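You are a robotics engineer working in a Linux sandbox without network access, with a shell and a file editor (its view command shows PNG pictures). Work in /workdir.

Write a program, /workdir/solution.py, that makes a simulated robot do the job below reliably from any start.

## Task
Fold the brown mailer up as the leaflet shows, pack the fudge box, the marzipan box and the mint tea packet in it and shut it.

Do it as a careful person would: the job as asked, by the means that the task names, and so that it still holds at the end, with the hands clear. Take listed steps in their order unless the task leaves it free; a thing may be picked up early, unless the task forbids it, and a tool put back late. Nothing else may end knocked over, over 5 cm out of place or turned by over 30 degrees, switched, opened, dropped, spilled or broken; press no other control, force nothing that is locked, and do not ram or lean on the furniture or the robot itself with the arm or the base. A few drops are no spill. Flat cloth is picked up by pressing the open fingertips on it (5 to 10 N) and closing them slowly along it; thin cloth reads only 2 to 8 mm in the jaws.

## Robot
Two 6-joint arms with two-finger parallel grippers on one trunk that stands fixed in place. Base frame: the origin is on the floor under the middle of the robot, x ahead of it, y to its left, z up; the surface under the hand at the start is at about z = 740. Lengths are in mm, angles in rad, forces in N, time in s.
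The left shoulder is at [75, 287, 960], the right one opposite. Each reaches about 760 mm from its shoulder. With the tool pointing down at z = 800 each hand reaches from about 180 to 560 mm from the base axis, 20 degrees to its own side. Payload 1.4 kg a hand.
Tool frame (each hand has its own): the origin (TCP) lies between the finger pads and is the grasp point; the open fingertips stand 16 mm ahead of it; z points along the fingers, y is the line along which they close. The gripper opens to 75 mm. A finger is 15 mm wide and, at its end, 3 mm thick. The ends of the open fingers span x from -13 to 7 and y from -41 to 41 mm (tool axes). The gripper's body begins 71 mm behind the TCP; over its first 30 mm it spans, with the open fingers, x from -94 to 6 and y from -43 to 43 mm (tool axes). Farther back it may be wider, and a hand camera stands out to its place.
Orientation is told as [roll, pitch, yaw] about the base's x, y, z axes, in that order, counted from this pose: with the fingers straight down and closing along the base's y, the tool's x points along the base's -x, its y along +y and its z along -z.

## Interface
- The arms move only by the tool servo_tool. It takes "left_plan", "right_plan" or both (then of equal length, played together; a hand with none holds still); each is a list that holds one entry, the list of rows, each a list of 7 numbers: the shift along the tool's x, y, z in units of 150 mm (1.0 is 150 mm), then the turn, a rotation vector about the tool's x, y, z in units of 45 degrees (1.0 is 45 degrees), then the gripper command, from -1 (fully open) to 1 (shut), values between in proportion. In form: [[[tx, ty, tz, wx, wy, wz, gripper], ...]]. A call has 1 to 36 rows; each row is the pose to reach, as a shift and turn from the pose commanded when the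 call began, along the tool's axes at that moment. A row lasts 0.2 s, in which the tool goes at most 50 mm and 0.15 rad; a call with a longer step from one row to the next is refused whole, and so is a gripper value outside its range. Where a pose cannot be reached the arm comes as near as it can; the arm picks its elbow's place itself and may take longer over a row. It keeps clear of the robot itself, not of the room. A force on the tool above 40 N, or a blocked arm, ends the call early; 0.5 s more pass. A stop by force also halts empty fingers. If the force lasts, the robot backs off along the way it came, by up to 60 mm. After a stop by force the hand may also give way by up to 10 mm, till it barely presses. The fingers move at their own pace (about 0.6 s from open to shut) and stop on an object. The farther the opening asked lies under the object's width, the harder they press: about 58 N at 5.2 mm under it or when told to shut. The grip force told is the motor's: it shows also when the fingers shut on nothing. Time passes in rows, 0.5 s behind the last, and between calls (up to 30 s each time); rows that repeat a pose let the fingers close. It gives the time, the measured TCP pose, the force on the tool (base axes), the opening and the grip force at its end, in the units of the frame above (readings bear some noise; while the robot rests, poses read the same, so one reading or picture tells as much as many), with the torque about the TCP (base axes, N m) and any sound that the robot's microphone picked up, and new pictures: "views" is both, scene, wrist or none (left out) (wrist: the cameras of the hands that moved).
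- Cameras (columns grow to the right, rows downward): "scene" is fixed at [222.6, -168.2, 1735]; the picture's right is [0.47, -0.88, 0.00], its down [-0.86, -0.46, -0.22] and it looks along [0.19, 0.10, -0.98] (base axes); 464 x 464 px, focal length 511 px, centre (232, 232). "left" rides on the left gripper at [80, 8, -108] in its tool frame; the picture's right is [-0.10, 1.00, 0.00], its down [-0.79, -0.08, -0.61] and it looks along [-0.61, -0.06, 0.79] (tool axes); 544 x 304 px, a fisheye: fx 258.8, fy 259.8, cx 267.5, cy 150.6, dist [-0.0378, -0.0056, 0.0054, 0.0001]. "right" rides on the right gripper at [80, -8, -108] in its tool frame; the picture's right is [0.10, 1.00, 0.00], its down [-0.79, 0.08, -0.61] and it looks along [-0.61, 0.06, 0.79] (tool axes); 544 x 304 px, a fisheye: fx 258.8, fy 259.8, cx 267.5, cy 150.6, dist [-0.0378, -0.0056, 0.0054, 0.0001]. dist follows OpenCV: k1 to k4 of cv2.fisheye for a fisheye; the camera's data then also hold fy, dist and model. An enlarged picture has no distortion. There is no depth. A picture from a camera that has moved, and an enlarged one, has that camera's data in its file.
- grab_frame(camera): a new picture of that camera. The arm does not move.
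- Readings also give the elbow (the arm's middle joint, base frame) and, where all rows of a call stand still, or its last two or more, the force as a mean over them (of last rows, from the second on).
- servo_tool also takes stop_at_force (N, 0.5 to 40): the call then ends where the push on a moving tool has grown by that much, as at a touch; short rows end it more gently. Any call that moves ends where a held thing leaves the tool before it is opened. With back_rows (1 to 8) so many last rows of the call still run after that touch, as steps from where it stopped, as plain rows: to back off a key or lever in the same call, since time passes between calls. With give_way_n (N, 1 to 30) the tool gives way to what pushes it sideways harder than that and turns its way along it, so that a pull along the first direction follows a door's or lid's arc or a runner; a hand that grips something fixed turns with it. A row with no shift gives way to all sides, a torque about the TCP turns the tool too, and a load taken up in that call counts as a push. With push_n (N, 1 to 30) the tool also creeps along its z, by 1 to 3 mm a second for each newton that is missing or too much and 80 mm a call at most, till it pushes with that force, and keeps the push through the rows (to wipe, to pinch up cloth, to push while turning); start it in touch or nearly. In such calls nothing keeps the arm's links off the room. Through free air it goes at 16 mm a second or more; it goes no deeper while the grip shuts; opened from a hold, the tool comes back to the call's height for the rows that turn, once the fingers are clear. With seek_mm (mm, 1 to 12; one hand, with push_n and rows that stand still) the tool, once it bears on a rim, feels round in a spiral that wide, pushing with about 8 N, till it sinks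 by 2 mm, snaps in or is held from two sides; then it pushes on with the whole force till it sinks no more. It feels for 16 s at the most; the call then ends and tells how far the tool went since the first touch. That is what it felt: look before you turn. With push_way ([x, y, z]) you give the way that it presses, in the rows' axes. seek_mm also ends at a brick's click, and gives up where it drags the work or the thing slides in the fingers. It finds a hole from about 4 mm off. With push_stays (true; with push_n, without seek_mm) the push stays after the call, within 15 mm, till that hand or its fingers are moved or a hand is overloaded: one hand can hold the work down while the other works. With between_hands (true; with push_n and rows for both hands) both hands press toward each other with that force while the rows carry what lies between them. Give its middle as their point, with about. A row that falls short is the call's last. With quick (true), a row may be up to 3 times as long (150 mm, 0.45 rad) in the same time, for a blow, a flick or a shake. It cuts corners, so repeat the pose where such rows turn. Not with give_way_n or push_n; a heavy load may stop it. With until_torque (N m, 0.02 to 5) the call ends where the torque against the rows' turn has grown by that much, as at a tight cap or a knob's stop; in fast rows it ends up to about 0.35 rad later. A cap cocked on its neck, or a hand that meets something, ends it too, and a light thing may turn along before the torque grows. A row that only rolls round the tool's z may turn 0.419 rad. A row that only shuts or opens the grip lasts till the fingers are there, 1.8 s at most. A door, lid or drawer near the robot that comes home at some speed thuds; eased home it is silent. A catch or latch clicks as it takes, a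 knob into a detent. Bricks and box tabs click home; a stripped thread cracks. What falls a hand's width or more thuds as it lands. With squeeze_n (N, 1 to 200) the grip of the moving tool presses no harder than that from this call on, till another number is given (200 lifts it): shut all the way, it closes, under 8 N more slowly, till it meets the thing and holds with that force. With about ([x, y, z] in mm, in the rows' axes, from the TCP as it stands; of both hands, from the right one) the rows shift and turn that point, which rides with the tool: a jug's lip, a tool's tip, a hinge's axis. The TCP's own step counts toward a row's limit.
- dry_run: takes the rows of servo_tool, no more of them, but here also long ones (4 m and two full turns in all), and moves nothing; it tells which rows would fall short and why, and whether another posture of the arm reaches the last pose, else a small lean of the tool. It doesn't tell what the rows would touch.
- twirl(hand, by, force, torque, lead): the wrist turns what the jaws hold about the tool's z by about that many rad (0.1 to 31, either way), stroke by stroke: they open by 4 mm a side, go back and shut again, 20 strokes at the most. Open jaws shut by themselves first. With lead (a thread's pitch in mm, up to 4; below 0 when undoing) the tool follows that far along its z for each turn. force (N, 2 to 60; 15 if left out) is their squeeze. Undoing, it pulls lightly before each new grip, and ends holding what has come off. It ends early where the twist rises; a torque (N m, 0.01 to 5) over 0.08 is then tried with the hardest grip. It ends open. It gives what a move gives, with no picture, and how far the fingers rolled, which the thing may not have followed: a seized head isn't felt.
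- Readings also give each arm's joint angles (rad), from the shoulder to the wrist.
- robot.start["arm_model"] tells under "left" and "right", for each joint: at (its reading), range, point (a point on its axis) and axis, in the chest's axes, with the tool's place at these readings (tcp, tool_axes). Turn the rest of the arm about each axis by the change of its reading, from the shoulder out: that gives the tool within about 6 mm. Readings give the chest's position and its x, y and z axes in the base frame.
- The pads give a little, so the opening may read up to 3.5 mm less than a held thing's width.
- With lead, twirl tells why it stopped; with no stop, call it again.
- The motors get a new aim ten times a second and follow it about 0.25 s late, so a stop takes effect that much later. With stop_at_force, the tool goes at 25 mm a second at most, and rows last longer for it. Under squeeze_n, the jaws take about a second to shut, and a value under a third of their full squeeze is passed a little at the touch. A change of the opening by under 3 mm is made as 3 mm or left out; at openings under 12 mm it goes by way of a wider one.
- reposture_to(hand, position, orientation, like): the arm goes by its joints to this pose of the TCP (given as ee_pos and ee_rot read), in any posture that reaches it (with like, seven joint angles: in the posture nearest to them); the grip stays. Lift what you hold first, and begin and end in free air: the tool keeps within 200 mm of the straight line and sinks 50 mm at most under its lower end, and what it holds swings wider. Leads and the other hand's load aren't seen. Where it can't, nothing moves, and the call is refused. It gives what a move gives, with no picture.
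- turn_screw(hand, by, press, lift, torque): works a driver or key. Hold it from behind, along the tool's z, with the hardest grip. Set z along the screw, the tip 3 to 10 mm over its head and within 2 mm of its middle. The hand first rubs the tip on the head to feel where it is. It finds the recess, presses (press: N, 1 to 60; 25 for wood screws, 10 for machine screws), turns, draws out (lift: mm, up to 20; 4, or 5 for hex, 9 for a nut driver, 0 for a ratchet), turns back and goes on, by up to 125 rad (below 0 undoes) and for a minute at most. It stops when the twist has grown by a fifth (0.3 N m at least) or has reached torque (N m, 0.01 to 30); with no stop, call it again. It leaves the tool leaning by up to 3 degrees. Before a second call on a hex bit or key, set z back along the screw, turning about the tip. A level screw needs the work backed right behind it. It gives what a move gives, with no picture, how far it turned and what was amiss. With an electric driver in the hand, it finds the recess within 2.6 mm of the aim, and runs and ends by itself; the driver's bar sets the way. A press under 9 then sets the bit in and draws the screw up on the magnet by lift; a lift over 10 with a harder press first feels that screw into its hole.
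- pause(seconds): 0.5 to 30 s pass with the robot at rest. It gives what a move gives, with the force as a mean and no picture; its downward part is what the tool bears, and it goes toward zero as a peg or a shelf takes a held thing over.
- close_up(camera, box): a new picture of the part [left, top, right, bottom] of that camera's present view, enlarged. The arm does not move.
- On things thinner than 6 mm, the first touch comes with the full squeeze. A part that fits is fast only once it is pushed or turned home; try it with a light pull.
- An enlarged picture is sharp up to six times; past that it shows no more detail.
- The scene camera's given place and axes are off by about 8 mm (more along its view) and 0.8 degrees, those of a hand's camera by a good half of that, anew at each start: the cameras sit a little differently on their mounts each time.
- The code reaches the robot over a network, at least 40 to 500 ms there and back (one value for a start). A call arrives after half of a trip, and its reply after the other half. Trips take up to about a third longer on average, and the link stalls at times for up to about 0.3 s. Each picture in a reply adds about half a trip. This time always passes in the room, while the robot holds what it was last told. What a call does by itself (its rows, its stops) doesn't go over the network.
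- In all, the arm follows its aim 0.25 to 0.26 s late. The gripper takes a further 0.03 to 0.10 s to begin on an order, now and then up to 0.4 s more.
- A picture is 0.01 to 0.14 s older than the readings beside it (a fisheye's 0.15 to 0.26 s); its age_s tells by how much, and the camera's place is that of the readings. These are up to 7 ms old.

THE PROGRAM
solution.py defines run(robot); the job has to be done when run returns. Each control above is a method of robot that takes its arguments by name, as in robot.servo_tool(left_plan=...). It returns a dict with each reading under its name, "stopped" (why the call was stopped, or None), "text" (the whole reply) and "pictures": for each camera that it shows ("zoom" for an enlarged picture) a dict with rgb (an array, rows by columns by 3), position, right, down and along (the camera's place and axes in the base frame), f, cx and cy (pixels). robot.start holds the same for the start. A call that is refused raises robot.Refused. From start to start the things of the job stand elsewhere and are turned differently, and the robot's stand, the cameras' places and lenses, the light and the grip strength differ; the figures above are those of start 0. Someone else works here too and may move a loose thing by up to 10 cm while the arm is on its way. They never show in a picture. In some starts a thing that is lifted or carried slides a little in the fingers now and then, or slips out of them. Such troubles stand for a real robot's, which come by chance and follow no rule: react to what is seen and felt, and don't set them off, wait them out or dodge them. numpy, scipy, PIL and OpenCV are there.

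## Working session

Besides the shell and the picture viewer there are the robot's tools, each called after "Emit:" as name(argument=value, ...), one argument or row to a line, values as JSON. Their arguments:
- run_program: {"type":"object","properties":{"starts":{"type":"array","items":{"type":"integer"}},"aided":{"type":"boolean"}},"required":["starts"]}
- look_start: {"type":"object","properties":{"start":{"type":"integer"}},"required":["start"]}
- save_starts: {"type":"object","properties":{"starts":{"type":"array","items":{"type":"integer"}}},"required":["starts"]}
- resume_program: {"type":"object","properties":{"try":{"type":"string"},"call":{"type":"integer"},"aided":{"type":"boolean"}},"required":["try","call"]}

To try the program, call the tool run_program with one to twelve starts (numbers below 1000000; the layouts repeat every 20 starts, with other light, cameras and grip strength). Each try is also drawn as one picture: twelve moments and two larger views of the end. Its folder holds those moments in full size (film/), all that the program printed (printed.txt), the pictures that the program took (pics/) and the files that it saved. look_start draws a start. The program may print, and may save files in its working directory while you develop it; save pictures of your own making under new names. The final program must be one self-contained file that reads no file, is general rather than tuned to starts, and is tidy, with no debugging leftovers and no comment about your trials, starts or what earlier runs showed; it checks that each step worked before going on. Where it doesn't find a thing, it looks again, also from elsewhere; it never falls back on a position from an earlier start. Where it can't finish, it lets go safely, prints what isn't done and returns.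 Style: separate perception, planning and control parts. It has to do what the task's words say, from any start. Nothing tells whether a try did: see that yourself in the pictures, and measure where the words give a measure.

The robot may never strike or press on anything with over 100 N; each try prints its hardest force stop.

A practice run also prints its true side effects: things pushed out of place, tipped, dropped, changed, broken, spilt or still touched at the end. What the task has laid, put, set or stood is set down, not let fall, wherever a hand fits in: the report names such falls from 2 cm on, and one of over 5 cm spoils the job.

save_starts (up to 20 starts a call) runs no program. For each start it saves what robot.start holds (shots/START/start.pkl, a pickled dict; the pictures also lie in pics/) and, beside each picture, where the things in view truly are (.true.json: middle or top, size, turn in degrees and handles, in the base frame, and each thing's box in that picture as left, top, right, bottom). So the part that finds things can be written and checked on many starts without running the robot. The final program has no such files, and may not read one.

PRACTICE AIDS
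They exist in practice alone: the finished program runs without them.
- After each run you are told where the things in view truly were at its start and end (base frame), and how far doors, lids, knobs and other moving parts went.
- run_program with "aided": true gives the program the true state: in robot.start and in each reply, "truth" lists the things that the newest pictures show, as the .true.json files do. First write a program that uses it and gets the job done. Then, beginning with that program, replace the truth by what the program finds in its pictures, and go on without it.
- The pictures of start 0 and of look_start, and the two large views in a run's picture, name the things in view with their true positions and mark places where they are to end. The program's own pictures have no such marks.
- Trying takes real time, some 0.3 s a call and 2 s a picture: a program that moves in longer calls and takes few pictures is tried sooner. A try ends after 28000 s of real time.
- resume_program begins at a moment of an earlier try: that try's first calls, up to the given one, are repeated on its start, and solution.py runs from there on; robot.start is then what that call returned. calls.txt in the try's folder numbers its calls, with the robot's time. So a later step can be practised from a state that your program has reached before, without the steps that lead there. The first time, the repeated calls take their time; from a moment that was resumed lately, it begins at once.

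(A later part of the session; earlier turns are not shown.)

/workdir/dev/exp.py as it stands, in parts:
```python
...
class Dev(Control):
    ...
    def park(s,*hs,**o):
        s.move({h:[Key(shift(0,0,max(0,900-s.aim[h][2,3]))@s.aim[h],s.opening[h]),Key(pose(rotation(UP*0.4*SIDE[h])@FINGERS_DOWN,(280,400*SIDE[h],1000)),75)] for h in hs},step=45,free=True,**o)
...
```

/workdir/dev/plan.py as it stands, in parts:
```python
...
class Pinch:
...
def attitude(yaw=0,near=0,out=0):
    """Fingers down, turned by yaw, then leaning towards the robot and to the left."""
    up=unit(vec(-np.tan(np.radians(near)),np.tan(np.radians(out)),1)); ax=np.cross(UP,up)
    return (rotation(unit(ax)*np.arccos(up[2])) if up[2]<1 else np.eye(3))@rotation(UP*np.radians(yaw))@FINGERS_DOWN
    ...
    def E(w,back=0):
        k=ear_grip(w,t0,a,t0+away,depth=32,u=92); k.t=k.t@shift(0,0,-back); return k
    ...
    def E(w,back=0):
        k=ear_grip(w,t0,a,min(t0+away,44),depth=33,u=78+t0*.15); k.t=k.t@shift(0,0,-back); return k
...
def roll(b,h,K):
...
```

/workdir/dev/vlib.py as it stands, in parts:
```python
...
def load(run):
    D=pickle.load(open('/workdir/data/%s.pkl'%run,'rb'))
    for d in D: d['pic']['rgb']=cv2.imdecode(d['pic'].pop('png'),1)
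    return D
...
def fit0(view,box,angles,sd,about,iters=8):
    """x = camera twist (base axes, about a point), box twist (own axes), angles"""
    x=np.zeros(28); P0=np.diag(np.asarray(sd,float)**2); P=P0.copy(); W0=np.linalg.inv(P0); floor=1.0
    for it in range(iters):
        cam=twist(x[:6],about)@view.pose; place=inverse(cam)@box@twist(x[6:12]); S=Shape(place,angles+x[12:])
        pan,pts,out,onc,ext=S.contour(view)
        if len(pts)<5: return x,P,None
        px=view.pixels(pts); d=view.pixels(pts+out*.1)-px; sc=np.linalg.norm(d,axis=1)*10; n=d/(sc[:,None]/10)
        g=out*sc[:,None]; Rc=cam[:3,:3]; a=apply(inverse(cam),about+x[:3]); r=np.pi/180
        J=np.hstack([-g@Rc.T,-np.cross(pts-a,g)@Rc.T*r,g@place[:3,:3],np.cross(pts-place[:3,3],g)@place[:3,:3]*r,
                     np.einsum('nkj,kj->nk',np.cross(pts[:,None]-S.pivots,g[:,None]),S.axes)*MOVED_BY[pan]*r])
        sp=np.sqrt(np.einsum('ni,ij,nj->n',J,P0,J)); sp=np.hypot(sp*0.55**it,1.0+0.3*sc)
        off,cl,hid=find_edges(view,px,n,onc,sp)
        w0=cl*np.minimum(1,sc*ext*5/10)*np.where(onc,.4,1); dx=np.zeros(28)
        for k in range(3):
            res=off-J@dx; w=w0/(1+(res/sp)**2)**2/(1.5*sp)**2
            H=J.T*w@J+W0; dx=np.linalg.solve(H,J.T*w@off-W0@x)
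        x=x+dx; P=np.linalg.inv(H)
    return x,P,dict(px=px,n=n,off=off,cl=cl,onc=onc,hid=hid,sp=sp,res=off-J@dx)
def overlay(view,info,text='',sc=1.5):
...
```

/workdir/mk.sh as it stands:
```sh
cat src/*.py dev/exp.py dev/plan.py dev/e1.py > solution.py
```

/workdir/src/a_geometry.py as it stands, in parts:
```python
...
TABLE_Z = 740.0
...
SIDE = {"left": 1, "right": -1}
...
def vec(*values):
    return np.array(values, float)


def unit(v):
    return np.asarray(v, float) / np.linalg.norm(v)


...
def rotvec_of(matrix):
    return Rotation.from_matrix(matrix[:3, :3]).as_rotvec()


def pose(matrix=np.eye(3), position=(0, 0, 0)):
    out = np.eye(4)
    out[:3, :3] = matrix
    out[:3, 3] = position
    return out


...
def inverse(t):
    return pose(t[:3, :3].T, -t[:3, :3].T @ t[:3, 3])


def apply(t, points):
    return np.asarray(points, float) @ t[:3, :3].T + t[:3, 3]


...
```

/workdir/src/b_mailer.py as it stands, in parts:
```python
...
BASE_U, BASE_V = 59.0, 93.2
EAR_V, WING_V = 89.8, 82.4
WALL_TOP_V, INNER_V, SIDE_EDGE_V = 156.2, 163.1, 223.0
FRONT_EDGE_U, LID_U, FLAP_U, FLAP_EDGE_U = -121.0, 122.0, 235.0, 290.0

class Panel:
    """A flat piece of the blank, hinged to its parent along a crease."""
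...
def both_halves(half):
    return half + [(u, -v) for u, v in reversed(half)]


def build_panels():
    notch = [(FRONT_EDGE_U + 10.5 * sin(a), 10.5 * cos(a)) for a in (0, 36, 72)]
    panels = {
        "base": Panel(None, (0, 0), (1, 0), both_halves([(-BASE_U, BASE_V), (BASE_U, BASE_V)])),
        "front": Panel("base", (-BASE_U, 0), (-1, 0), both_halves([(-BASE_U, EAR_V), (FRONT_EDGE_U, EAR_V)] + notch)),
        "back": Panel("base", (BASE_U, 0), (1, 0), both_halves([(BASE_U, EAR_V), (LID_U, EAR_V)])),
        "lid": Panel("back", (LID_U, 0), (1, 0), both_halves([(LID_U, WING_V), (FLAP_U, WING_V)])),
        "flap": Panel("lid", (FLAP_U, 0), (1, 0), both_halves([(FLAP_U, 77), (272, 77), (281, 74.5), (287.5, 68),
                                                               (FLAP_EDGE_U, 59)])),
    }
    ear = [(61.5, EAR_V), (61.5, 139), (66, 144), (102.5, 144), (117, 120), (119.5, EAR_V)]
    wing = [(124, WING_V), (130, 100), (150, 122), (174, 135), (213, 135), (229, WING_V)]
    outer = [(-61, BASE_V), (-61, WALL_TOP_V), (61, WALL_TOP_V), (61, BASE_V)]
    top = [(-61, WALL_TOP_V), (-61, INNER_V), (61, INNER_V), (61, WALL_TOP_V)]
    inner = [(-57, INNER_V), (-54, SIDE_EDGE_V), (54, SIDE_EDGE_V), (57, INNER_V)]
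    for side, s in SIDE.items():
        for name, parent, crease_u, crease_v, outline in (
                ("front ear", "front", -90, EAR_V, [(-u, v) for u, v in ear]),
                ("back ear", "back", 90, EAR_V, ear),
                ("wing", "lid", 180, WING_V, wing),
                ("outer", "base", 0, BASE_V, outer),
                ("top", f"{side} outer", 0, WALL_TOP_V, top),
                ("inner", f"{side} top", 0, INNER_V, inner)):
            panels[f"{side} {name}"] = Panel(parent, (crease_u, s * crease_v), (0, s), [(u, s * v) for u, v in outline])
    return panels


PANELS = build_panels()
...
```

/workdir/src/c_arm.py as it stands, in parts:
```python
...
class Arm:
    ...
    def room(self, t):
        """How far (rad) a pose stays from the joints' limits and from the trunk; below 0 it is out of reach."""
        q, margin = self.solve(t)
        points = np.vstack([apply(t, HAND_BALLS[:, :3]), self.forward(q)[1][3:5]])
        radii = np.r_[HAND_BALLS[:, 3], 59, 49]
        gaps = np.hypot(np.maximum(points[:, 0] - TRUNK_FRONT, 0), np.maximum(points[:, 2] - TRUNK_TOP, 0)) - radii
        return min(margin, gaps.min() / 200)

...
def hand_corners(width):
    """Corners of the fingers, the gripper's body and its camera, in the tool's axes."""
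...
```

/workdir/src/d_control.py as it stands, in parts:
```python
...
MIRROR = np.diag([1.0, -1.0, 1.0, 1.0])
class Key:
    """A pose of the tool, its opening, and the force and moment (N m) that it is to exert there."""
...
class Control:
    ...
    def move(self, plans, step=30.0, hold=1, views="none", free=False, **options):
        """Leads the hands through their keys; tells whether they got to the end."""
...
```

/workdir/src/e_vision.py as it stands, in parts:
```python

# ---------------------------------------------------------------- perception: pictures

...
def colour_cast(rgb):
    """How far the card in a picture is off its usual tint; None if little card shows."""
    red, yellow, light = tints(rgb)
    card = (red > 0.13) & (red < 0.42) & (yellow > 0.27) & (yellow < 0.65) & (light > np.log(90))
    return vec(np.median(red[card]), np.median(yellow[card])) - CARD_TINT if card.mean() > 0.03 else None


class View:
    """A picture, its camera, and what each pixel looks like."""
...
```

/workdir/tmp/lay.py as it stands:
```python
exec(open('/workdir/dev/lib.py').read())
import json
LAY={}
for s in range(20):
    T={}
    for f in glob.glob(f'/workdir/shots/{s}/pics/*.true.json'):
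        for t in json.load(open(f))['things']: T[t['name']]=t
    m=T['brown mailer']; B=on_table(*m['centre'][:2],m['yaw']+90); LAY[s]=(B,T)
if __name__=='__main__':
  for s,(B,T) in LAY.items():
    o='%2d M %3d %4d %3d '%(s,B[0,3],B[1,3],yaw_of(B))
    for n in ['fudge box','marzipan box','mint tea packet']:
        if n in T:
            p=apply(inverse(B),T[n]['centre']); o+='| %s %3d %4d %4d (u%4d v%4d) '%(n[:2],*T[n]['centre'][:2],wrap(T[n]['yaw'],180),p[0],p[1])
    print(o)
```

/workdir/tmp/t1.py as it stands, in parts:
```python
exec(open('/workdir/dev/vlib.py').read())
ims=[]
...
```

View /workdir/tmp/a.png

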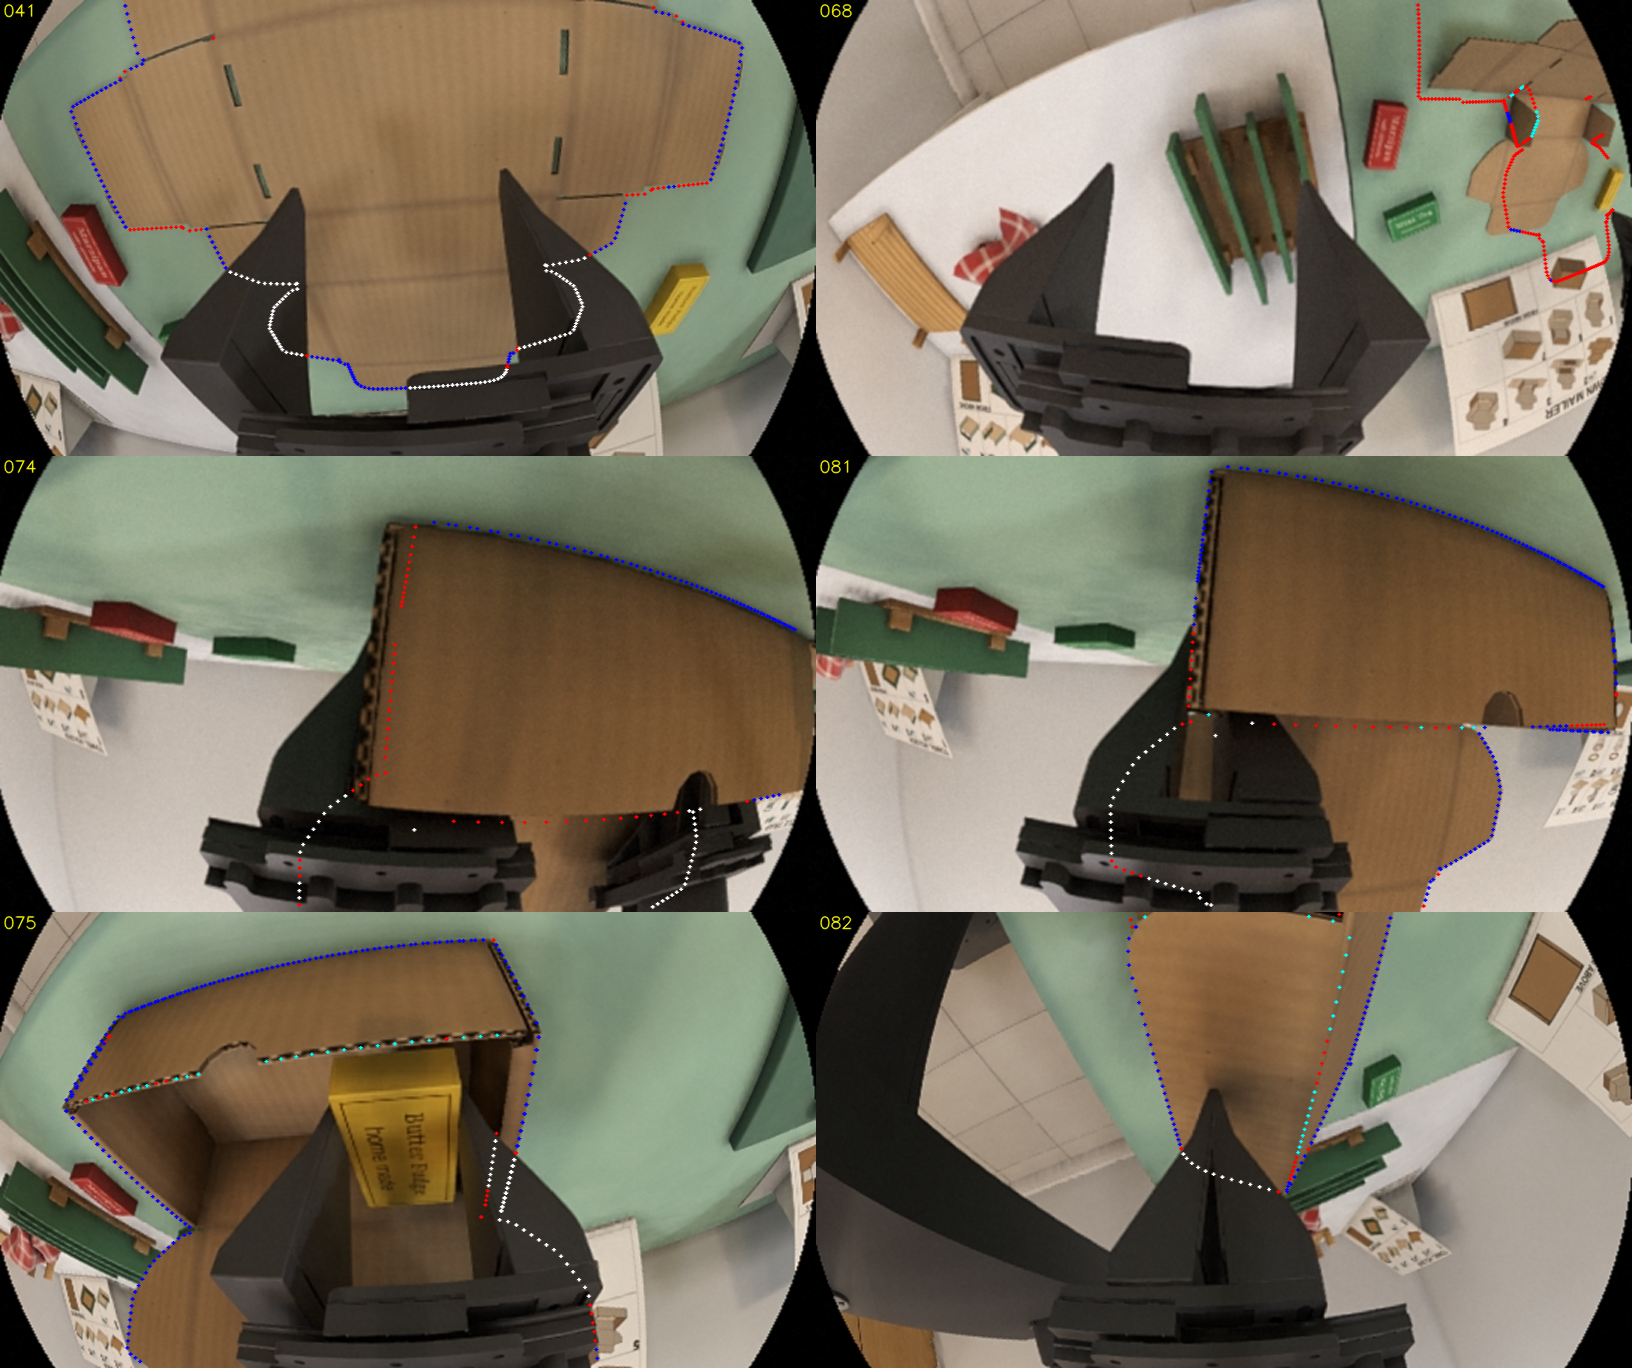

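```bash
cd /workdir; sed -i 's/return x,P,dict(px=px,/return x,P,dict(pan=pan,loc=np.einsum("nji,nj->ni",S.frames[pan,:3,:3],pts-S.frames[pan,:3,3]),sc=sc,out=np.einsum("nji,nj->ni",S.frames[pan,:3,:3],out),px=px,/' dev/vlib.py; cat > tmp/t2.py <<'P'
exec(open('/workdir/dev/vlib.py').read())
src=open('/workdir/tmp/lay.py').read().split('\n',1)[1].split("if __name__")[0]; exec(src)
R={}
for k in range(20):
    s=pickle.load(open('/workdir/shots/%d/start.pkl'%k,'rb')); o='%2d'%k
    for h in SIDE:
        p=s['pictures'][h]; c=colour_cast(p['rgb']); v=View(p,(0,0) if c is None else c)
        x,P,info=fit0(v,LAY[k][0],np.zeros(16),[4]*3+[3]*3+[.3,.3,.1,.1,.1,.3]+[.05]*16,vec(*s[h+'_ee_pos']),10)
        good=(info['cl']>.5)&(abs(info['res'])<3)
        o+=' | %s n%d/%d'%(x[:6].round(1),good.sum(),(~info['hid']).sum())
        for pan,l,r,sc,out in zip(*(info[n][good] for n in ('pan','loc','res','sc','out'))):
            O=PANELS[NAMES[pan]].outline; E=np.roll(O,-1,0)-O; tt=np.clip(((l[:2]-O)*E).sum(1)/(E*E).sum(1),0,1); j=np.linalg.norm(O+E*tt[:,None]-l[:2],axis=1).argmin()
            hz=np.hypot(*out[:2])
            if hz>.6:
                a,b=[(u,abs(v)) for u,v in (O[j],O[j]+E[j])]; a,b,t=(a,b,tt[j]) if a<b else (b,a,1-tt[j])
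                R.setdefault((NAMES[pan].replace('left ','').replace('right ',''),tuple(np.round(a)),tuple(np.round(b))),[]).append((t,r/sc/hz))
    print(o)
for key,v in sorted(R.items()):
    v=np.array(v)
    if len(v)>15: print(key[0],*[tuple(int(a) for a in p) for p in key[1:]],len(v),*['%.1f'%np.median(v[(v[:,0]>=a)&(v[:,0]<=a+.34),1]) if ((v[:,0]>=a)&(v[:,0]<=a+.34)).sum()>3 else '-' for a in (0,.33,.66)])
P
python3 tmp/t2.py
```

```text
 0 | [-3.3  2.2  3.1  1.6  1.1 -3.8] n259/279 | [ 2.2  2.5 -1.5 -0.4 -1.3 -2.7] n234/246
 1 | [ 0.1  1.6  0.7  2.4 -1.5 -0.4] n279/288 | [-4.3 -4.7  3.1 -0.9  4.2  1.8] n267/281
 2 | [-0.3  4.9  2.7  0.2  1.9  1.4] n236/247 | [-1.9 -4.9  3.5 -3.6  1.1 -1.1] n222/262
 3 | [-3.   4.7  7.7  0.6 -1.5  2.2] n260/280 | [-4.3 -2.4  1.7 -0.3 -1.1  1.9] n285/291
 4 | [-1.3  0.6  2.6 -2.2 -2.6 -3. ] n208/225 | [ 0.9 -2.   1.  -1.  -1.8  2.6] n229/237
 5 | [-1.1  2.9 -0.7 -0.2 -1.1  0.1] n279/288 | [-1.   2.5  1.3 -0.5 -3.3  0.5] n293/303
 6 | [ 1.7 -0.9 -1.8  1.1 -1.9  1.8] n247/260 | [-3.1 -3.3  2.3  0.4  1.5 -3.4] n271/291
 7 | [-0.5 -2.5  0.2 -3.1 -3.1  0.7] n290/304 | [-4.8 -3.2  6.4  2.5  1.   0.3] n299/309
 8 | [-0.7 -0.7  1.  -0.5 -0.6  0.2] n272/287 | [-1.2 -1.   0.5 -1.3  0.5  2.2] n285/293
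 9 | [ 2.9  2.2 -0.7  2.3  1.1  3. ] n283/295 | [-2.8 -3.7  2.1 -0.1  0.1  1. ] n286/296
10 | [ 2.   1.1  0.9  2.6 -0.5 -0.1] n219/230 | [ 2.2 -2.4  0.9 -2.1 -0.4 -0.3] n255/262
11 | [-1.1  4.   6.4 -2.3  2.6  2.8] n222/233 | [-2.2  1.8 -1.4  0.6  0.7  0.8] n233/238
12 | [-1.8  1.7  4.4  1.2  2.1  3.4] n250/268 | [-0.8 -6.7  3.7 -0.7  2.7 -2.2] n226/254
13 | [-3.1 -0.6  1.1 -1.3 -0.1  1.5] n256/270 | [ 1.  -0.1  0.9  1.6  0.4 -0.3] n246/253
14 | [ 7.9  0.7 -3.4  2.3 -3.1  2. ] n244/257 | [-2.3 -2.1  2.8  1.2  0.9  2.7] n280/298
15 | [-6.7  2.8  2.9  2.2  3.7  0.3] n234/257 | [ 2.9  0.4 -2.1 -1.7  1.5 -0.2] n245/250
16 | [ 2.1  0.3  3.1 -0.5 -1.8 -2.3] n225/235 | [ 0.7 -0.5  1.3 -0.7 -1.   4.8] n222/234
17 | [-4.6  3.2  4.5 -0.3  0.8  3.9] n280/291 | [-0.9 -2.2 -0.1  1.4 -2.6 -0.4] n277/324
18 | [ 4.5 -3.8 -4.4 -0.7 -1.2 -2.1] n221/252 | [-1.  -2.7 -1.3  0.7 -4.1  1.3] n211/253
19 | [-1.   0.8  3.6  0.8 -2.6  2. ] n232/238 | [-1.7  0.1  0.5  0.9 -1.5  1.3] n213/239
back (59, 90) (122, 90) 34 - - 0.0
back ear (66, 144) (102, 144) 524 -0.3 -0.1 -0.2
back ear (102, 144) (117, 120) 433 0.0 0.1 -0.2
back ear (117, 120) (120, 90) 425 -0.2 -0.2 -0.3
flap (235, 77) (272, 77) 341 0.1 -1.0 -1.3
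flap (272, 77) (281, 74) 97 -1.6 - -1.6
flap (281, 74) (288, 68) 91 -1.8 - -0.8
flap (288, 68) (290, 59) 91 -0.4 - 0.1
flap (290, 59) (290, 59) 546 0.6 0.4 0.6
front (-121, 10) (-121, 90) 614 -0.1 0.1 -0.2
front ear (-120, 90) (-117, 120) 236 -0.2 -0.3 -0.4
front ear (-117, 120) (-102, 144) 263 -0.7 -0.1 -0.2
front ear (-102, 144) (-66, 144) 357 -0.8 -0.5 -0.7
front ear (-66, 144) (-62, 139) 27 - -1.4 -
inner (-57, 163) (-54, 223) 702 -1.5 -1.5 -1.6
inner (-54, 223) (54, 223) 1372 1.2 -0.2 1.3
inner (54, 223) (57, 163) 900 -1.8 -1.7 -1.7
lid (122, 82) (235, 82) 83 4.3 - -1.5
lid (235, 82) (235, 82) 47 -1.4 - -1.3
outer (-61, 93) (-61, 156) 157 - - -1.4
outer (61, 93) (61, 156) 221 - - -1.6
top (-61, 156) (-61, 163) 36 - -4.3 -
top (-61, 163) (61, 163) 27 - - -6.5
top (61, 156) (61, 163) 52 - -4.0 -
wing (124, 82) (130, 100) 158 - -1.0 -1.8
wing (130, 100) (150, 122) 397 -1.2 -0.6 -1.5
wing (150, 122) (174, 135) 322 -1.5 -0.6 -0.4
wing (174, 135) (213, 135) 462 -0.2 -0.1 -0.6
wing (213, 135) (229, 82) 593 -2.4 -1.6 -0.7
```

View /workdir/tmp/blank.png

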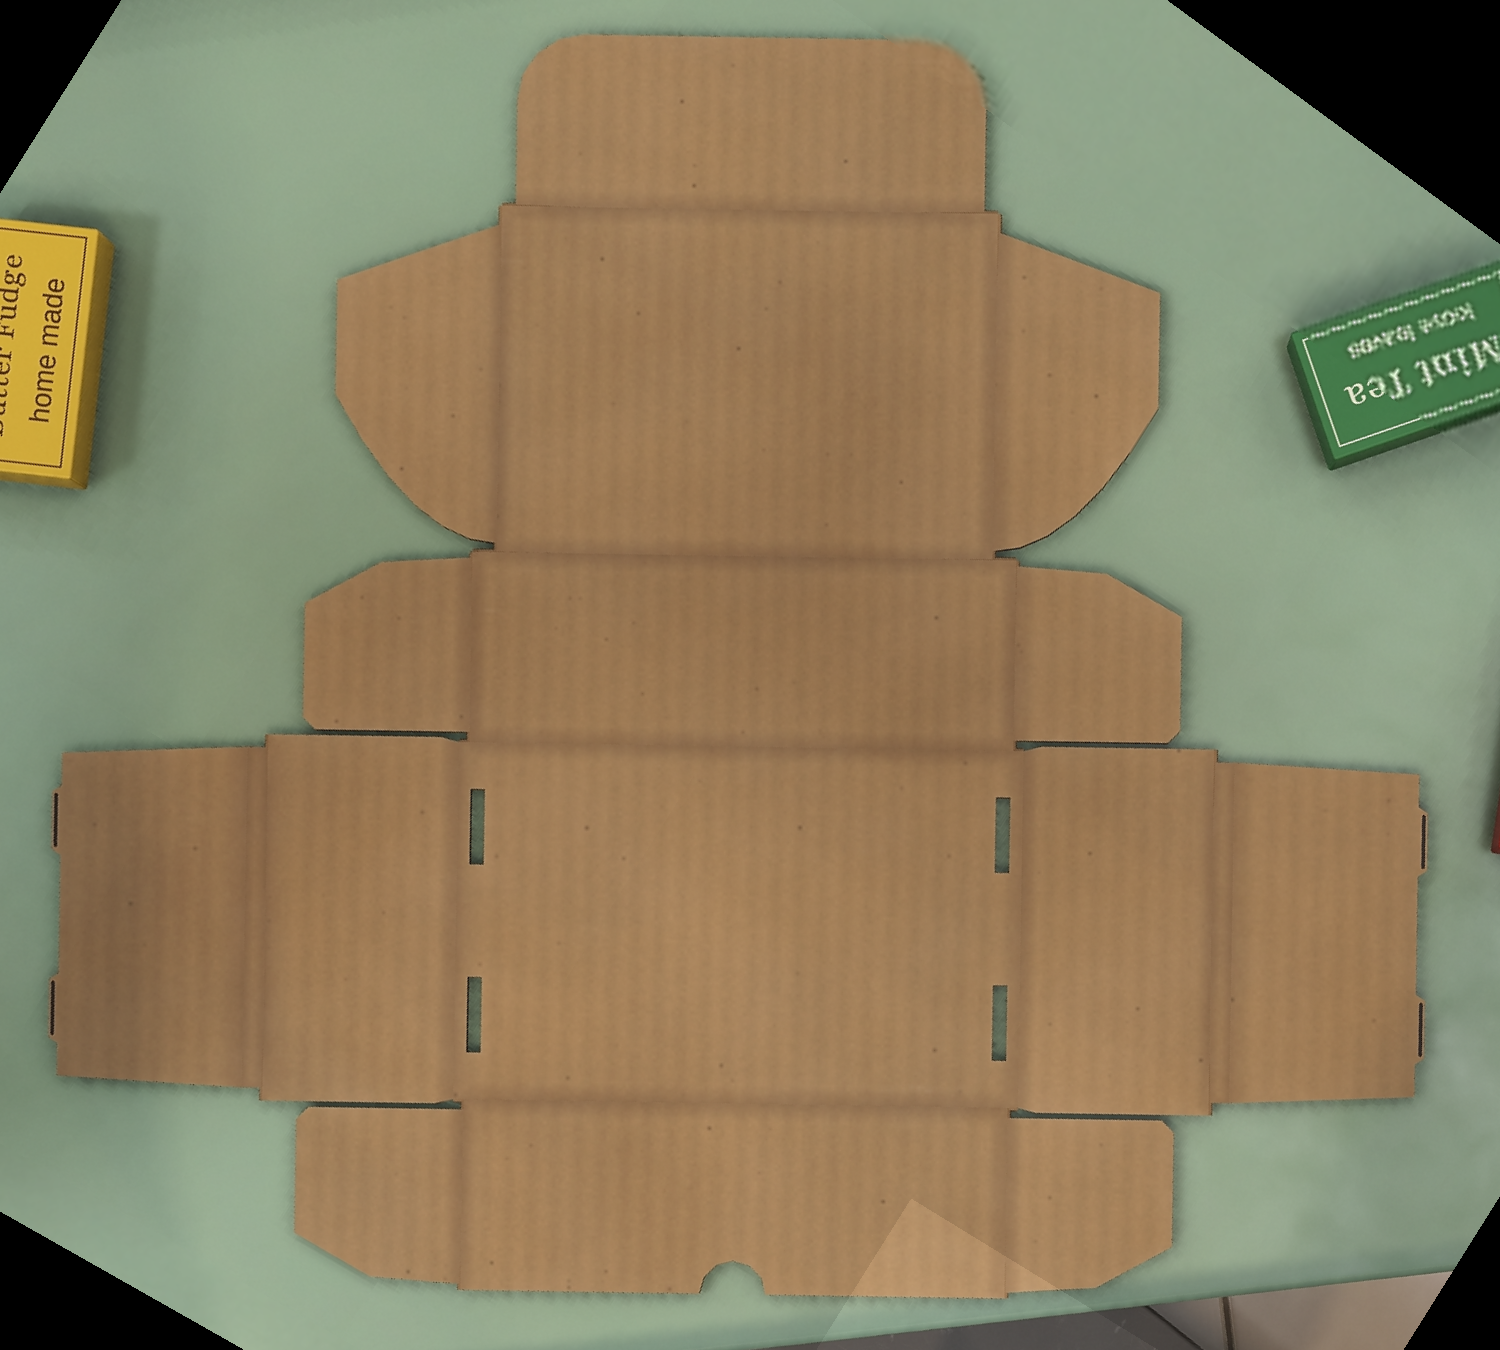

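```bash
cd /workdir; python3 - <<'P'
s=open('src/b_mailer.py').read()
a=s.index('        "flap": Panel("lid"'); b=s.index('    for side, s in SIDE.items():')
s=s[:a]+'''        "flap": Panel("lid", (FLAP_U, 0), (1, 0), both_halves([(FLAP_U, 76.5), (268, 76), (277, 74.5), (284, 70),
                                                               (288.5, 63), (FLAP_EDGE_U, 55)])),
    }
    ear = [(61.5, EAR_V), (61.5, 140), (65.5, 143.8), (102.5, 143.8), (117, 120), (119.5, EAR_V)]
    wing = [(124.5, WING_V), (126.5, 91), (131.5, 100), (140, 111), (151, 121), (174, 134.8), (210.5, 134.8),
            (228.5, WING_V)]
    outer = [(-59.7, BASE_V), (-59.7, WALL_TOP_V), (59.7, WALL_TOP_V), (59.7, BASE_V)]
    top = [(-56, WALL_TOP_V), (-56, INNER_V), (56, INNER_V), (56, WALL_TOP_V)]
    edge = [(20, SIDE_EDGE_V), (22, SIDE_EDGE_V + 2.3), (40, SIDE_EDGE_V + 2.3), (42, SIDE_EDGE_V), (52.5, SIDE_EDGE_V),
            (55.7, INNER_V)]
    inner = [(-u, v) for u, v in reversed(edge)] + edge
'''+s[b:]
s=s.replace("235.0, 290.0","235.0, 290.5")
open('src/b_mailer.py','w').write(s)
P
python3 tmp/t2.py | tail -n +21 | awk '{printf "%s; ", $0}'; cat > dev/e1.py <<'P'
def main(b):
    rng=np.random.default_rng(1); b.park('left','right'); b.look()
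    for h in SIDE:
        K=[]
        while len(K)<26:
            R=attitude(rng.uniform(-110,60),rng.uniform(-10,50),rng.uniform(-10,50))
            if h=='right': R=(MIRROR@pose(R)@MIRROR)[:3,:3]
            look=R@unit((-.75,0,.66))
            if look[2]>-.45: continue
            cam=apply(b.box,(rng.uniform(0,90),rng.uniform(-50,50),0))-look*rng.uniform(230,340); t=pose(R,cam-R@vec(80,0,-108))
            if apply(t,hand_corners(75))[:,2].min()>TABLE_Z+70 and b.arms[h].room(t)>.1 and t[1,3]*SIDE[h]>-120 and t[0,3]<480: K.append(t)
        cur=b.aim[h]
        while K:
            t=K.pop(int(np.argmin([np.linalg.norm(rotvec_of(inverse(cur)@t)) for t in K]))); cur=t
            b.move({h:[Key(t,75)]},step=45,hold=2,views='wrist',free=True)
        b.park(h)
P
sh mk.sh
```

```text
back (59, 90) (122, 90) 35 - - -0.1; back ear (62, 140) (66, 144) 58 - -1.0 -; back ear (66, 144) (102, 144) 525 -0.2 0.1 -0.1; back ear (102, 144) (117, 120) 433 0.1 0.1 -0.4; back ear (117, 120) (120, 90) 424 -0.4 -0.4 -0.4; flap (235, 76) (268, 76) 340 0.5 -0.3 -0.3; flap (268, 76) (277, 74) 93 -0.2 - -0.2; flap (277, 74) (284, 70) 95 -0.3 - 0.0; flap (284, 70) (288, 63) 85 0.1 - 0.4; flap (288, 63) (290, 55) 90 0.3 - 0.3; flap (290, 55) (290, 55) 527 0.1 0.1 0.2; front (-121, 10) (-121, 90) 614 -0.2 -0.1 -0.3; front ear (-120, 90) (-117, 120) 238 -0.3 -0.5 -0.6; front ear (-117, 120) (-102, 144) 266 -0.6 -0.1 -0.1; front ear (-102, 144) (-66, 144) 367 -0.5 -0.2 -0.4; front ear (-66, 144) (-62, 140) 52 - -1.2 -; inner (-56, 163) (-52, 223) 751 -0.4 -0.3 -0.4; inner (-52, 223) (-42, 223) 108 -0.4 - -0.1; inner (-42, 223) (-40, 225) 65 - 0.2 -; inner (-40, 225) (-22, 225) 244 -0.2 0.1 0.0; inner (-22, 225) (-20, 223) 65 - 0.2 -; inner (-20, 223) (20, 223) 527 0.0 -0.1 -0.0; inner (20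, 223) (22, 225) 69 - 0.6 -; inner (22, 225) (40, 225) 270 -0.1 0.2 0.0; inner (40, 225) (42, 223) 68 - 0.2 -; inner (42, 223) (52, 223) 136 0.3 - -0.7; inner (52, 223) (56, 163) 902 -0.4 -0.3 -0.4; lid (122, 82) (235, 82) 84 4.5 - -1.7; lid (235, 82) (235, 82) 55 -1.0 - -1.6; outer (-60, 93) (-60, 156) 175 - - -0.3; outer (-60, 156) (60, 156) 93 -1.0 - -0.6; outer (60, 93) (60, 156) 225 - - -0.3; top (-56, 156) (-56, 163) 63 - -0.1 -; top (56, 156) (56, 163) 77 - -0.1 -; wing (124, 82) (126, 91) 16 - - -0.9; wing (126, 91) (132, 100) 130 -0.7 - -0.4; wing (132, 100) (140, 111) 199 -0.3 -0.2 -0.3; wing (140, 111) (151, 121) 198 -0.4 -0.4 -0.5; wing (151, 121) (174, 135) 321 -0.2 0.2 0.2; wing (174, 135) (210, 135) 403 -0.1 -0.0 -0.4; wing (210, 135) (228, 82) 593 -0.7 -0.4 -0.2; 
```

Emit:
run_program(
  starts=[12,15],
  aided=true,
)

```text
start 12: the program ran to its end; ended at 95 s after 56 calls; force stops 0; side effects: none; picture: runs/086_start12/film.png
truly, at the start (base frame, mm): brown mailer middle [315.0, 97.0, 741.0], turned -89.0 degrees; fudge box middle [535.0, 305.0, 749.0], turned -120.0 degrees; brown mailer inside top [319.0, 97.0, 743.0], turned -89.0 degrees; marzipan box middle [308.0, -214.0, 749.0], turned 102.0 degrees; mint tea packet middle [496.0, -128.0, 749.0], turned -164.0 degrees; brown mailer right inner wall middle [319.0, -97.0, 741.0], turned to 0.0 degrees (shut 90.0, open 0.0); brown mailer right wall top middle [318.0, -63.0, 741.0], turned to 0.0 degrees (shut 90.0, open 0.0); brown mailer right outer wall middle [318.0, -28.0, 741.0], turned to -0.0 degrees (shut 90.0, open 0.0); brown mailer right back ear middle [407.0, -18.0, 741.0], turned to 0.0 degrees (shut 90.0, open 0.0); brown mailer right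 front ear middle [228.0, -21.0, 741.0], turned to -0.0 degrees (shut 90.0, open 0.0); brown mailer left outer wall middle [313.0, 222.0, 741.0], turned to -0.0 degrees (shut 90.0, open 0.0); brown mailer left front ear middle [224.0, 211.0, 741.0], turned to -0.0 degrees (shut 90.0, open 0.0); brown mailer front wall middle [225.0, 95.0, 741.0], turned to 0.0 degrees (shut 90.0, open 0.0); brown mailer left wall top middle [313.0, 257.0, 741.0], turned to 0.0 degrees (shut 90.0, open 0.0); brown mailer left back ear middle [402.0, 215.0, 741.0], turned to 0.0 degrees (shut 90.0, open 0.0); brown mailer back wall middle [406.0, 98.0, 741.0], turned to -0.0 degrees (shut 90.0, open 0.0)
truly, at the end (base frame, mm): brown mailer middle [315.0, 97.0, 741.0], turned -89.0 degrees; fudge box middle [535.0, 305.0, 749.0], turned -120.0 degrees; brown mailer inside top [319.0, 97.0, 743.0], turned -89.0 degrees; marzipan box middle [308.0, -214.0, 749.0], turned 102.0 degrees; mint tea packet middle [496.0, -128.0, 749.0], turned -164.0 degrees; long slat middle [411.0, -383.0, 770.0], turned -180.0 degrees; short slat middle [411.0, -423.0, 770.0], turned -180.0 degrees; short slat middle [411.0, -343.0, 770.0], turned -180.0 degrees; waste strainer middle [311.0, 531.0, 765.0], turned -90.0 degrees; long slat middle [411.0, -303.0, 770.0], turned -180.0 degrees; thumb screw middle [401.0, 531.0, 779.0], turned -90.0 degrees; brown mailer left inner wall middle [312.0, 291.0, 741.0], turned to 0.0 degrees (shut 90.0, open 0.0); slat stand middle [411.0, -363.0, 752.0], turned -90.0 degrees; brown mailer left wall top middle [313.0, 257.0, 741.0], turned to 0.0 degrees (shut 90.0, open 0.0); brown mailer left outer wall middle [313.0, 222.0, 741.0], turned to -0.0 degrees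 (shut 90.0, open 0.0); waste bowl middle [311.0, 621.0, 780.0], turned -90.0 degrees
truly, parts that move: brown mailer right inner wall turns from 90 (shut) to 0 (open) degrees: 0 at the start, 0 to 0 on the way, 0 at the end; brown mailer right wall top turns from 90 (shut) to 0 (open) degrees: 0 at the start, 0 to 0 on the way, 0 at the end; brown mailer right outer wall turns from 90 (shut) to 0 (open) degrees: -0 at the start, -0 to -0 on the way, -0 at the end; brown mailer right back ear turns from 90 (shut) to 0 (open) degrees: 0 at the start, 0 to 0 on the way, 0 at the end; brown mailer right front ear turns from 90 (shut) to 0 (open) degrees: -0 at the start, -0 to -0 on the way, -0 at the end; brown mailer left outer wall turns from 90 (shut) to 0 (open) degrees: -0 at the start, -0 to -0 on the way, -0 at the end; brown mailer left front ear turns from 90 (shut) to 0 (open) degrees: -0 at the start, -0 to -0 on the way, -0 at the end; brown mailer front wall turns from 90 (shut) to 0 (open) degrees: 0 at the start, 0 to 0 on the way, 0 at the end

start 15: the program ran to its end; ended at 109 s after 56 calls; force stops 0; side effects: none; picture: runs/086_start15/film.png
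truly, at the start (base frame, mm): brown mailer middle [287.0, 115.0, 741.0], turned -102.0 degrees; fudge box middle [471.0, 314.0, 749.0], turned -77.0 degrees; brown mailer inside top [291.0, 114.0, 743.0], turned -102.0 degrees; marzipan box middle [359.0, -109.0, 749.0], turned -67.0 degrees; mint tea packet middle [455.0, -166.0, 749.0], turned -180.0 degrees; brown mailer left outer wall middle [313.0, 237.0, 741.0], turned to -0.0 degrees (shut 90.0, open 0.0); brown mailer right wall top middle [255.0, -42.0, 741.0], turned to 0.0 degrees (shut 90.0, open 0.0); brown mailer right outer wall middle [262.0, -7.0, 741.0], turned to -0.0 degrees (shut 90.0, open 0.0); brown mailer right inner wall middle [248.0, -75.0, 741.0], turned to 0.0 degrees (shut 90.0, open 0.0); brown mailer back wall middle [376.0, 96.0, 741.0], turned to -0.0 degrees (shut 90.0, open 0.0); brown mailer front wall middle [199.0, 133.0, 741.0], turned to 0.0 degrees (shut 90.0, open 0.0); brown mailer left back ear middle [398.0, 210.0, 741.0], turned to 0.0 degrees (shut 90.0, open 0.0); brown mailer left wall top middle [320.0, 271.0, 741.0], turned to 0.0 degrees (shut 90.0, open 0.0); brown mailer left front ear middle [224.0, 247.0, 741.0], turned to -0.0 degrees (shut 90.0, open 0.0); brown mailer right back ear middle [351.0, -17.0, 741.0], turned to 0.0 degrees (shut 90.0, open 0.0); brown mailer right front ear middle [176.0, 19.0, 741.0], turned to -0.0 degrees (shut 90.0, open 0.0)
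truly, at the end (base frame, mm): brown mailer middle [287.0, 115.0, 741.0], turned -102.0 degrees; fudge box middle [471.0, 314.0, 749.0], turned -77.0 degrees; brown mailer inside top [291.0, 114.0, 743.0], turned -102.0 degrees; marzipan box middle [359.0, -109.0, 749.0], turned -67.0 degrees; mint tea packet middle [455.0, -166.0, 749.0], turned -180.0 degrees; long slat middle [361.0, -383.0, 770.0], turned -180.0 degrees; short slat middle [361.0, -423.0, 770.0], turned -180.0 degrees; short slat middle [361.0, -343.0, 770.0], turned -180.0 degrees; long slat middle [361.0, -303.0, 770.0], turned -180.0 degrees; thumb screw middle [351.0, 531.0, 779.0], turned -90.0 degrees; slat stand middle [361.0, -363.0, 752.0], turned -90.0 degrees; waste strainer middle [261.0, 531.0, 765.0], turned -90.0 degrees; brown mailer left inner wall middle [327.0, 305.0, 741.0], turned to 0.0 degrees (shut 90.0, open 0.0); brown mailer left wall top middle [320.0, 271.0, 741.0], turned to 0.0 degrees (shut 90.0, open 0.0); brown mailer left front ear middle [224.0, 247.0, 741.0], turned to -0.0 degrees (shut 90.0, open 0.0); brown mailer left outer wall middle [313.0, 237.0, 741.0], turned to -0.0 degrees (shut 90.0, open 0.0)
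truly, parts that move: brown mailer left outer wall turns from 90 (shut) to 0 (open) degrees: -0 at the start, -0 to -0 on the way, -0 at the end; brown mailer right wall top turns from 90 (shut) to 0 (open) degrees: 0 at the start, 0 to 0 on the way, 0 at the end; brown mailer right outer wall turns from 90 (shut) to 0 (open) degrees: -0 at the start, -0 to -0 on the way, -0 at the end; brown mailer right inner wall turns from 90 (shut) to 0 (open) degrees: 0 at the start, 0 to 0 on the way, 0 at the end; brown mailer back wall turns from 90 (shut) to 0 (open) degrees: -0 at the start, -0 to -0 on the way, -0 at the end; brown mailer front wall turns from 90 (shut) to 0 (open) degrees: 0 at the start, 0 to 0 on the way, 0 at the end; brown mailer left back ear turns from 90 (shut) to 0 (open) degrees: 0 at the start, 0 to 0 on the way, 0 at the end; brown mailer left wall top turns from 90 (shut) to 0 (open) degrees: 0 at the start, 0 to 0 on the way, 0 at the end
```

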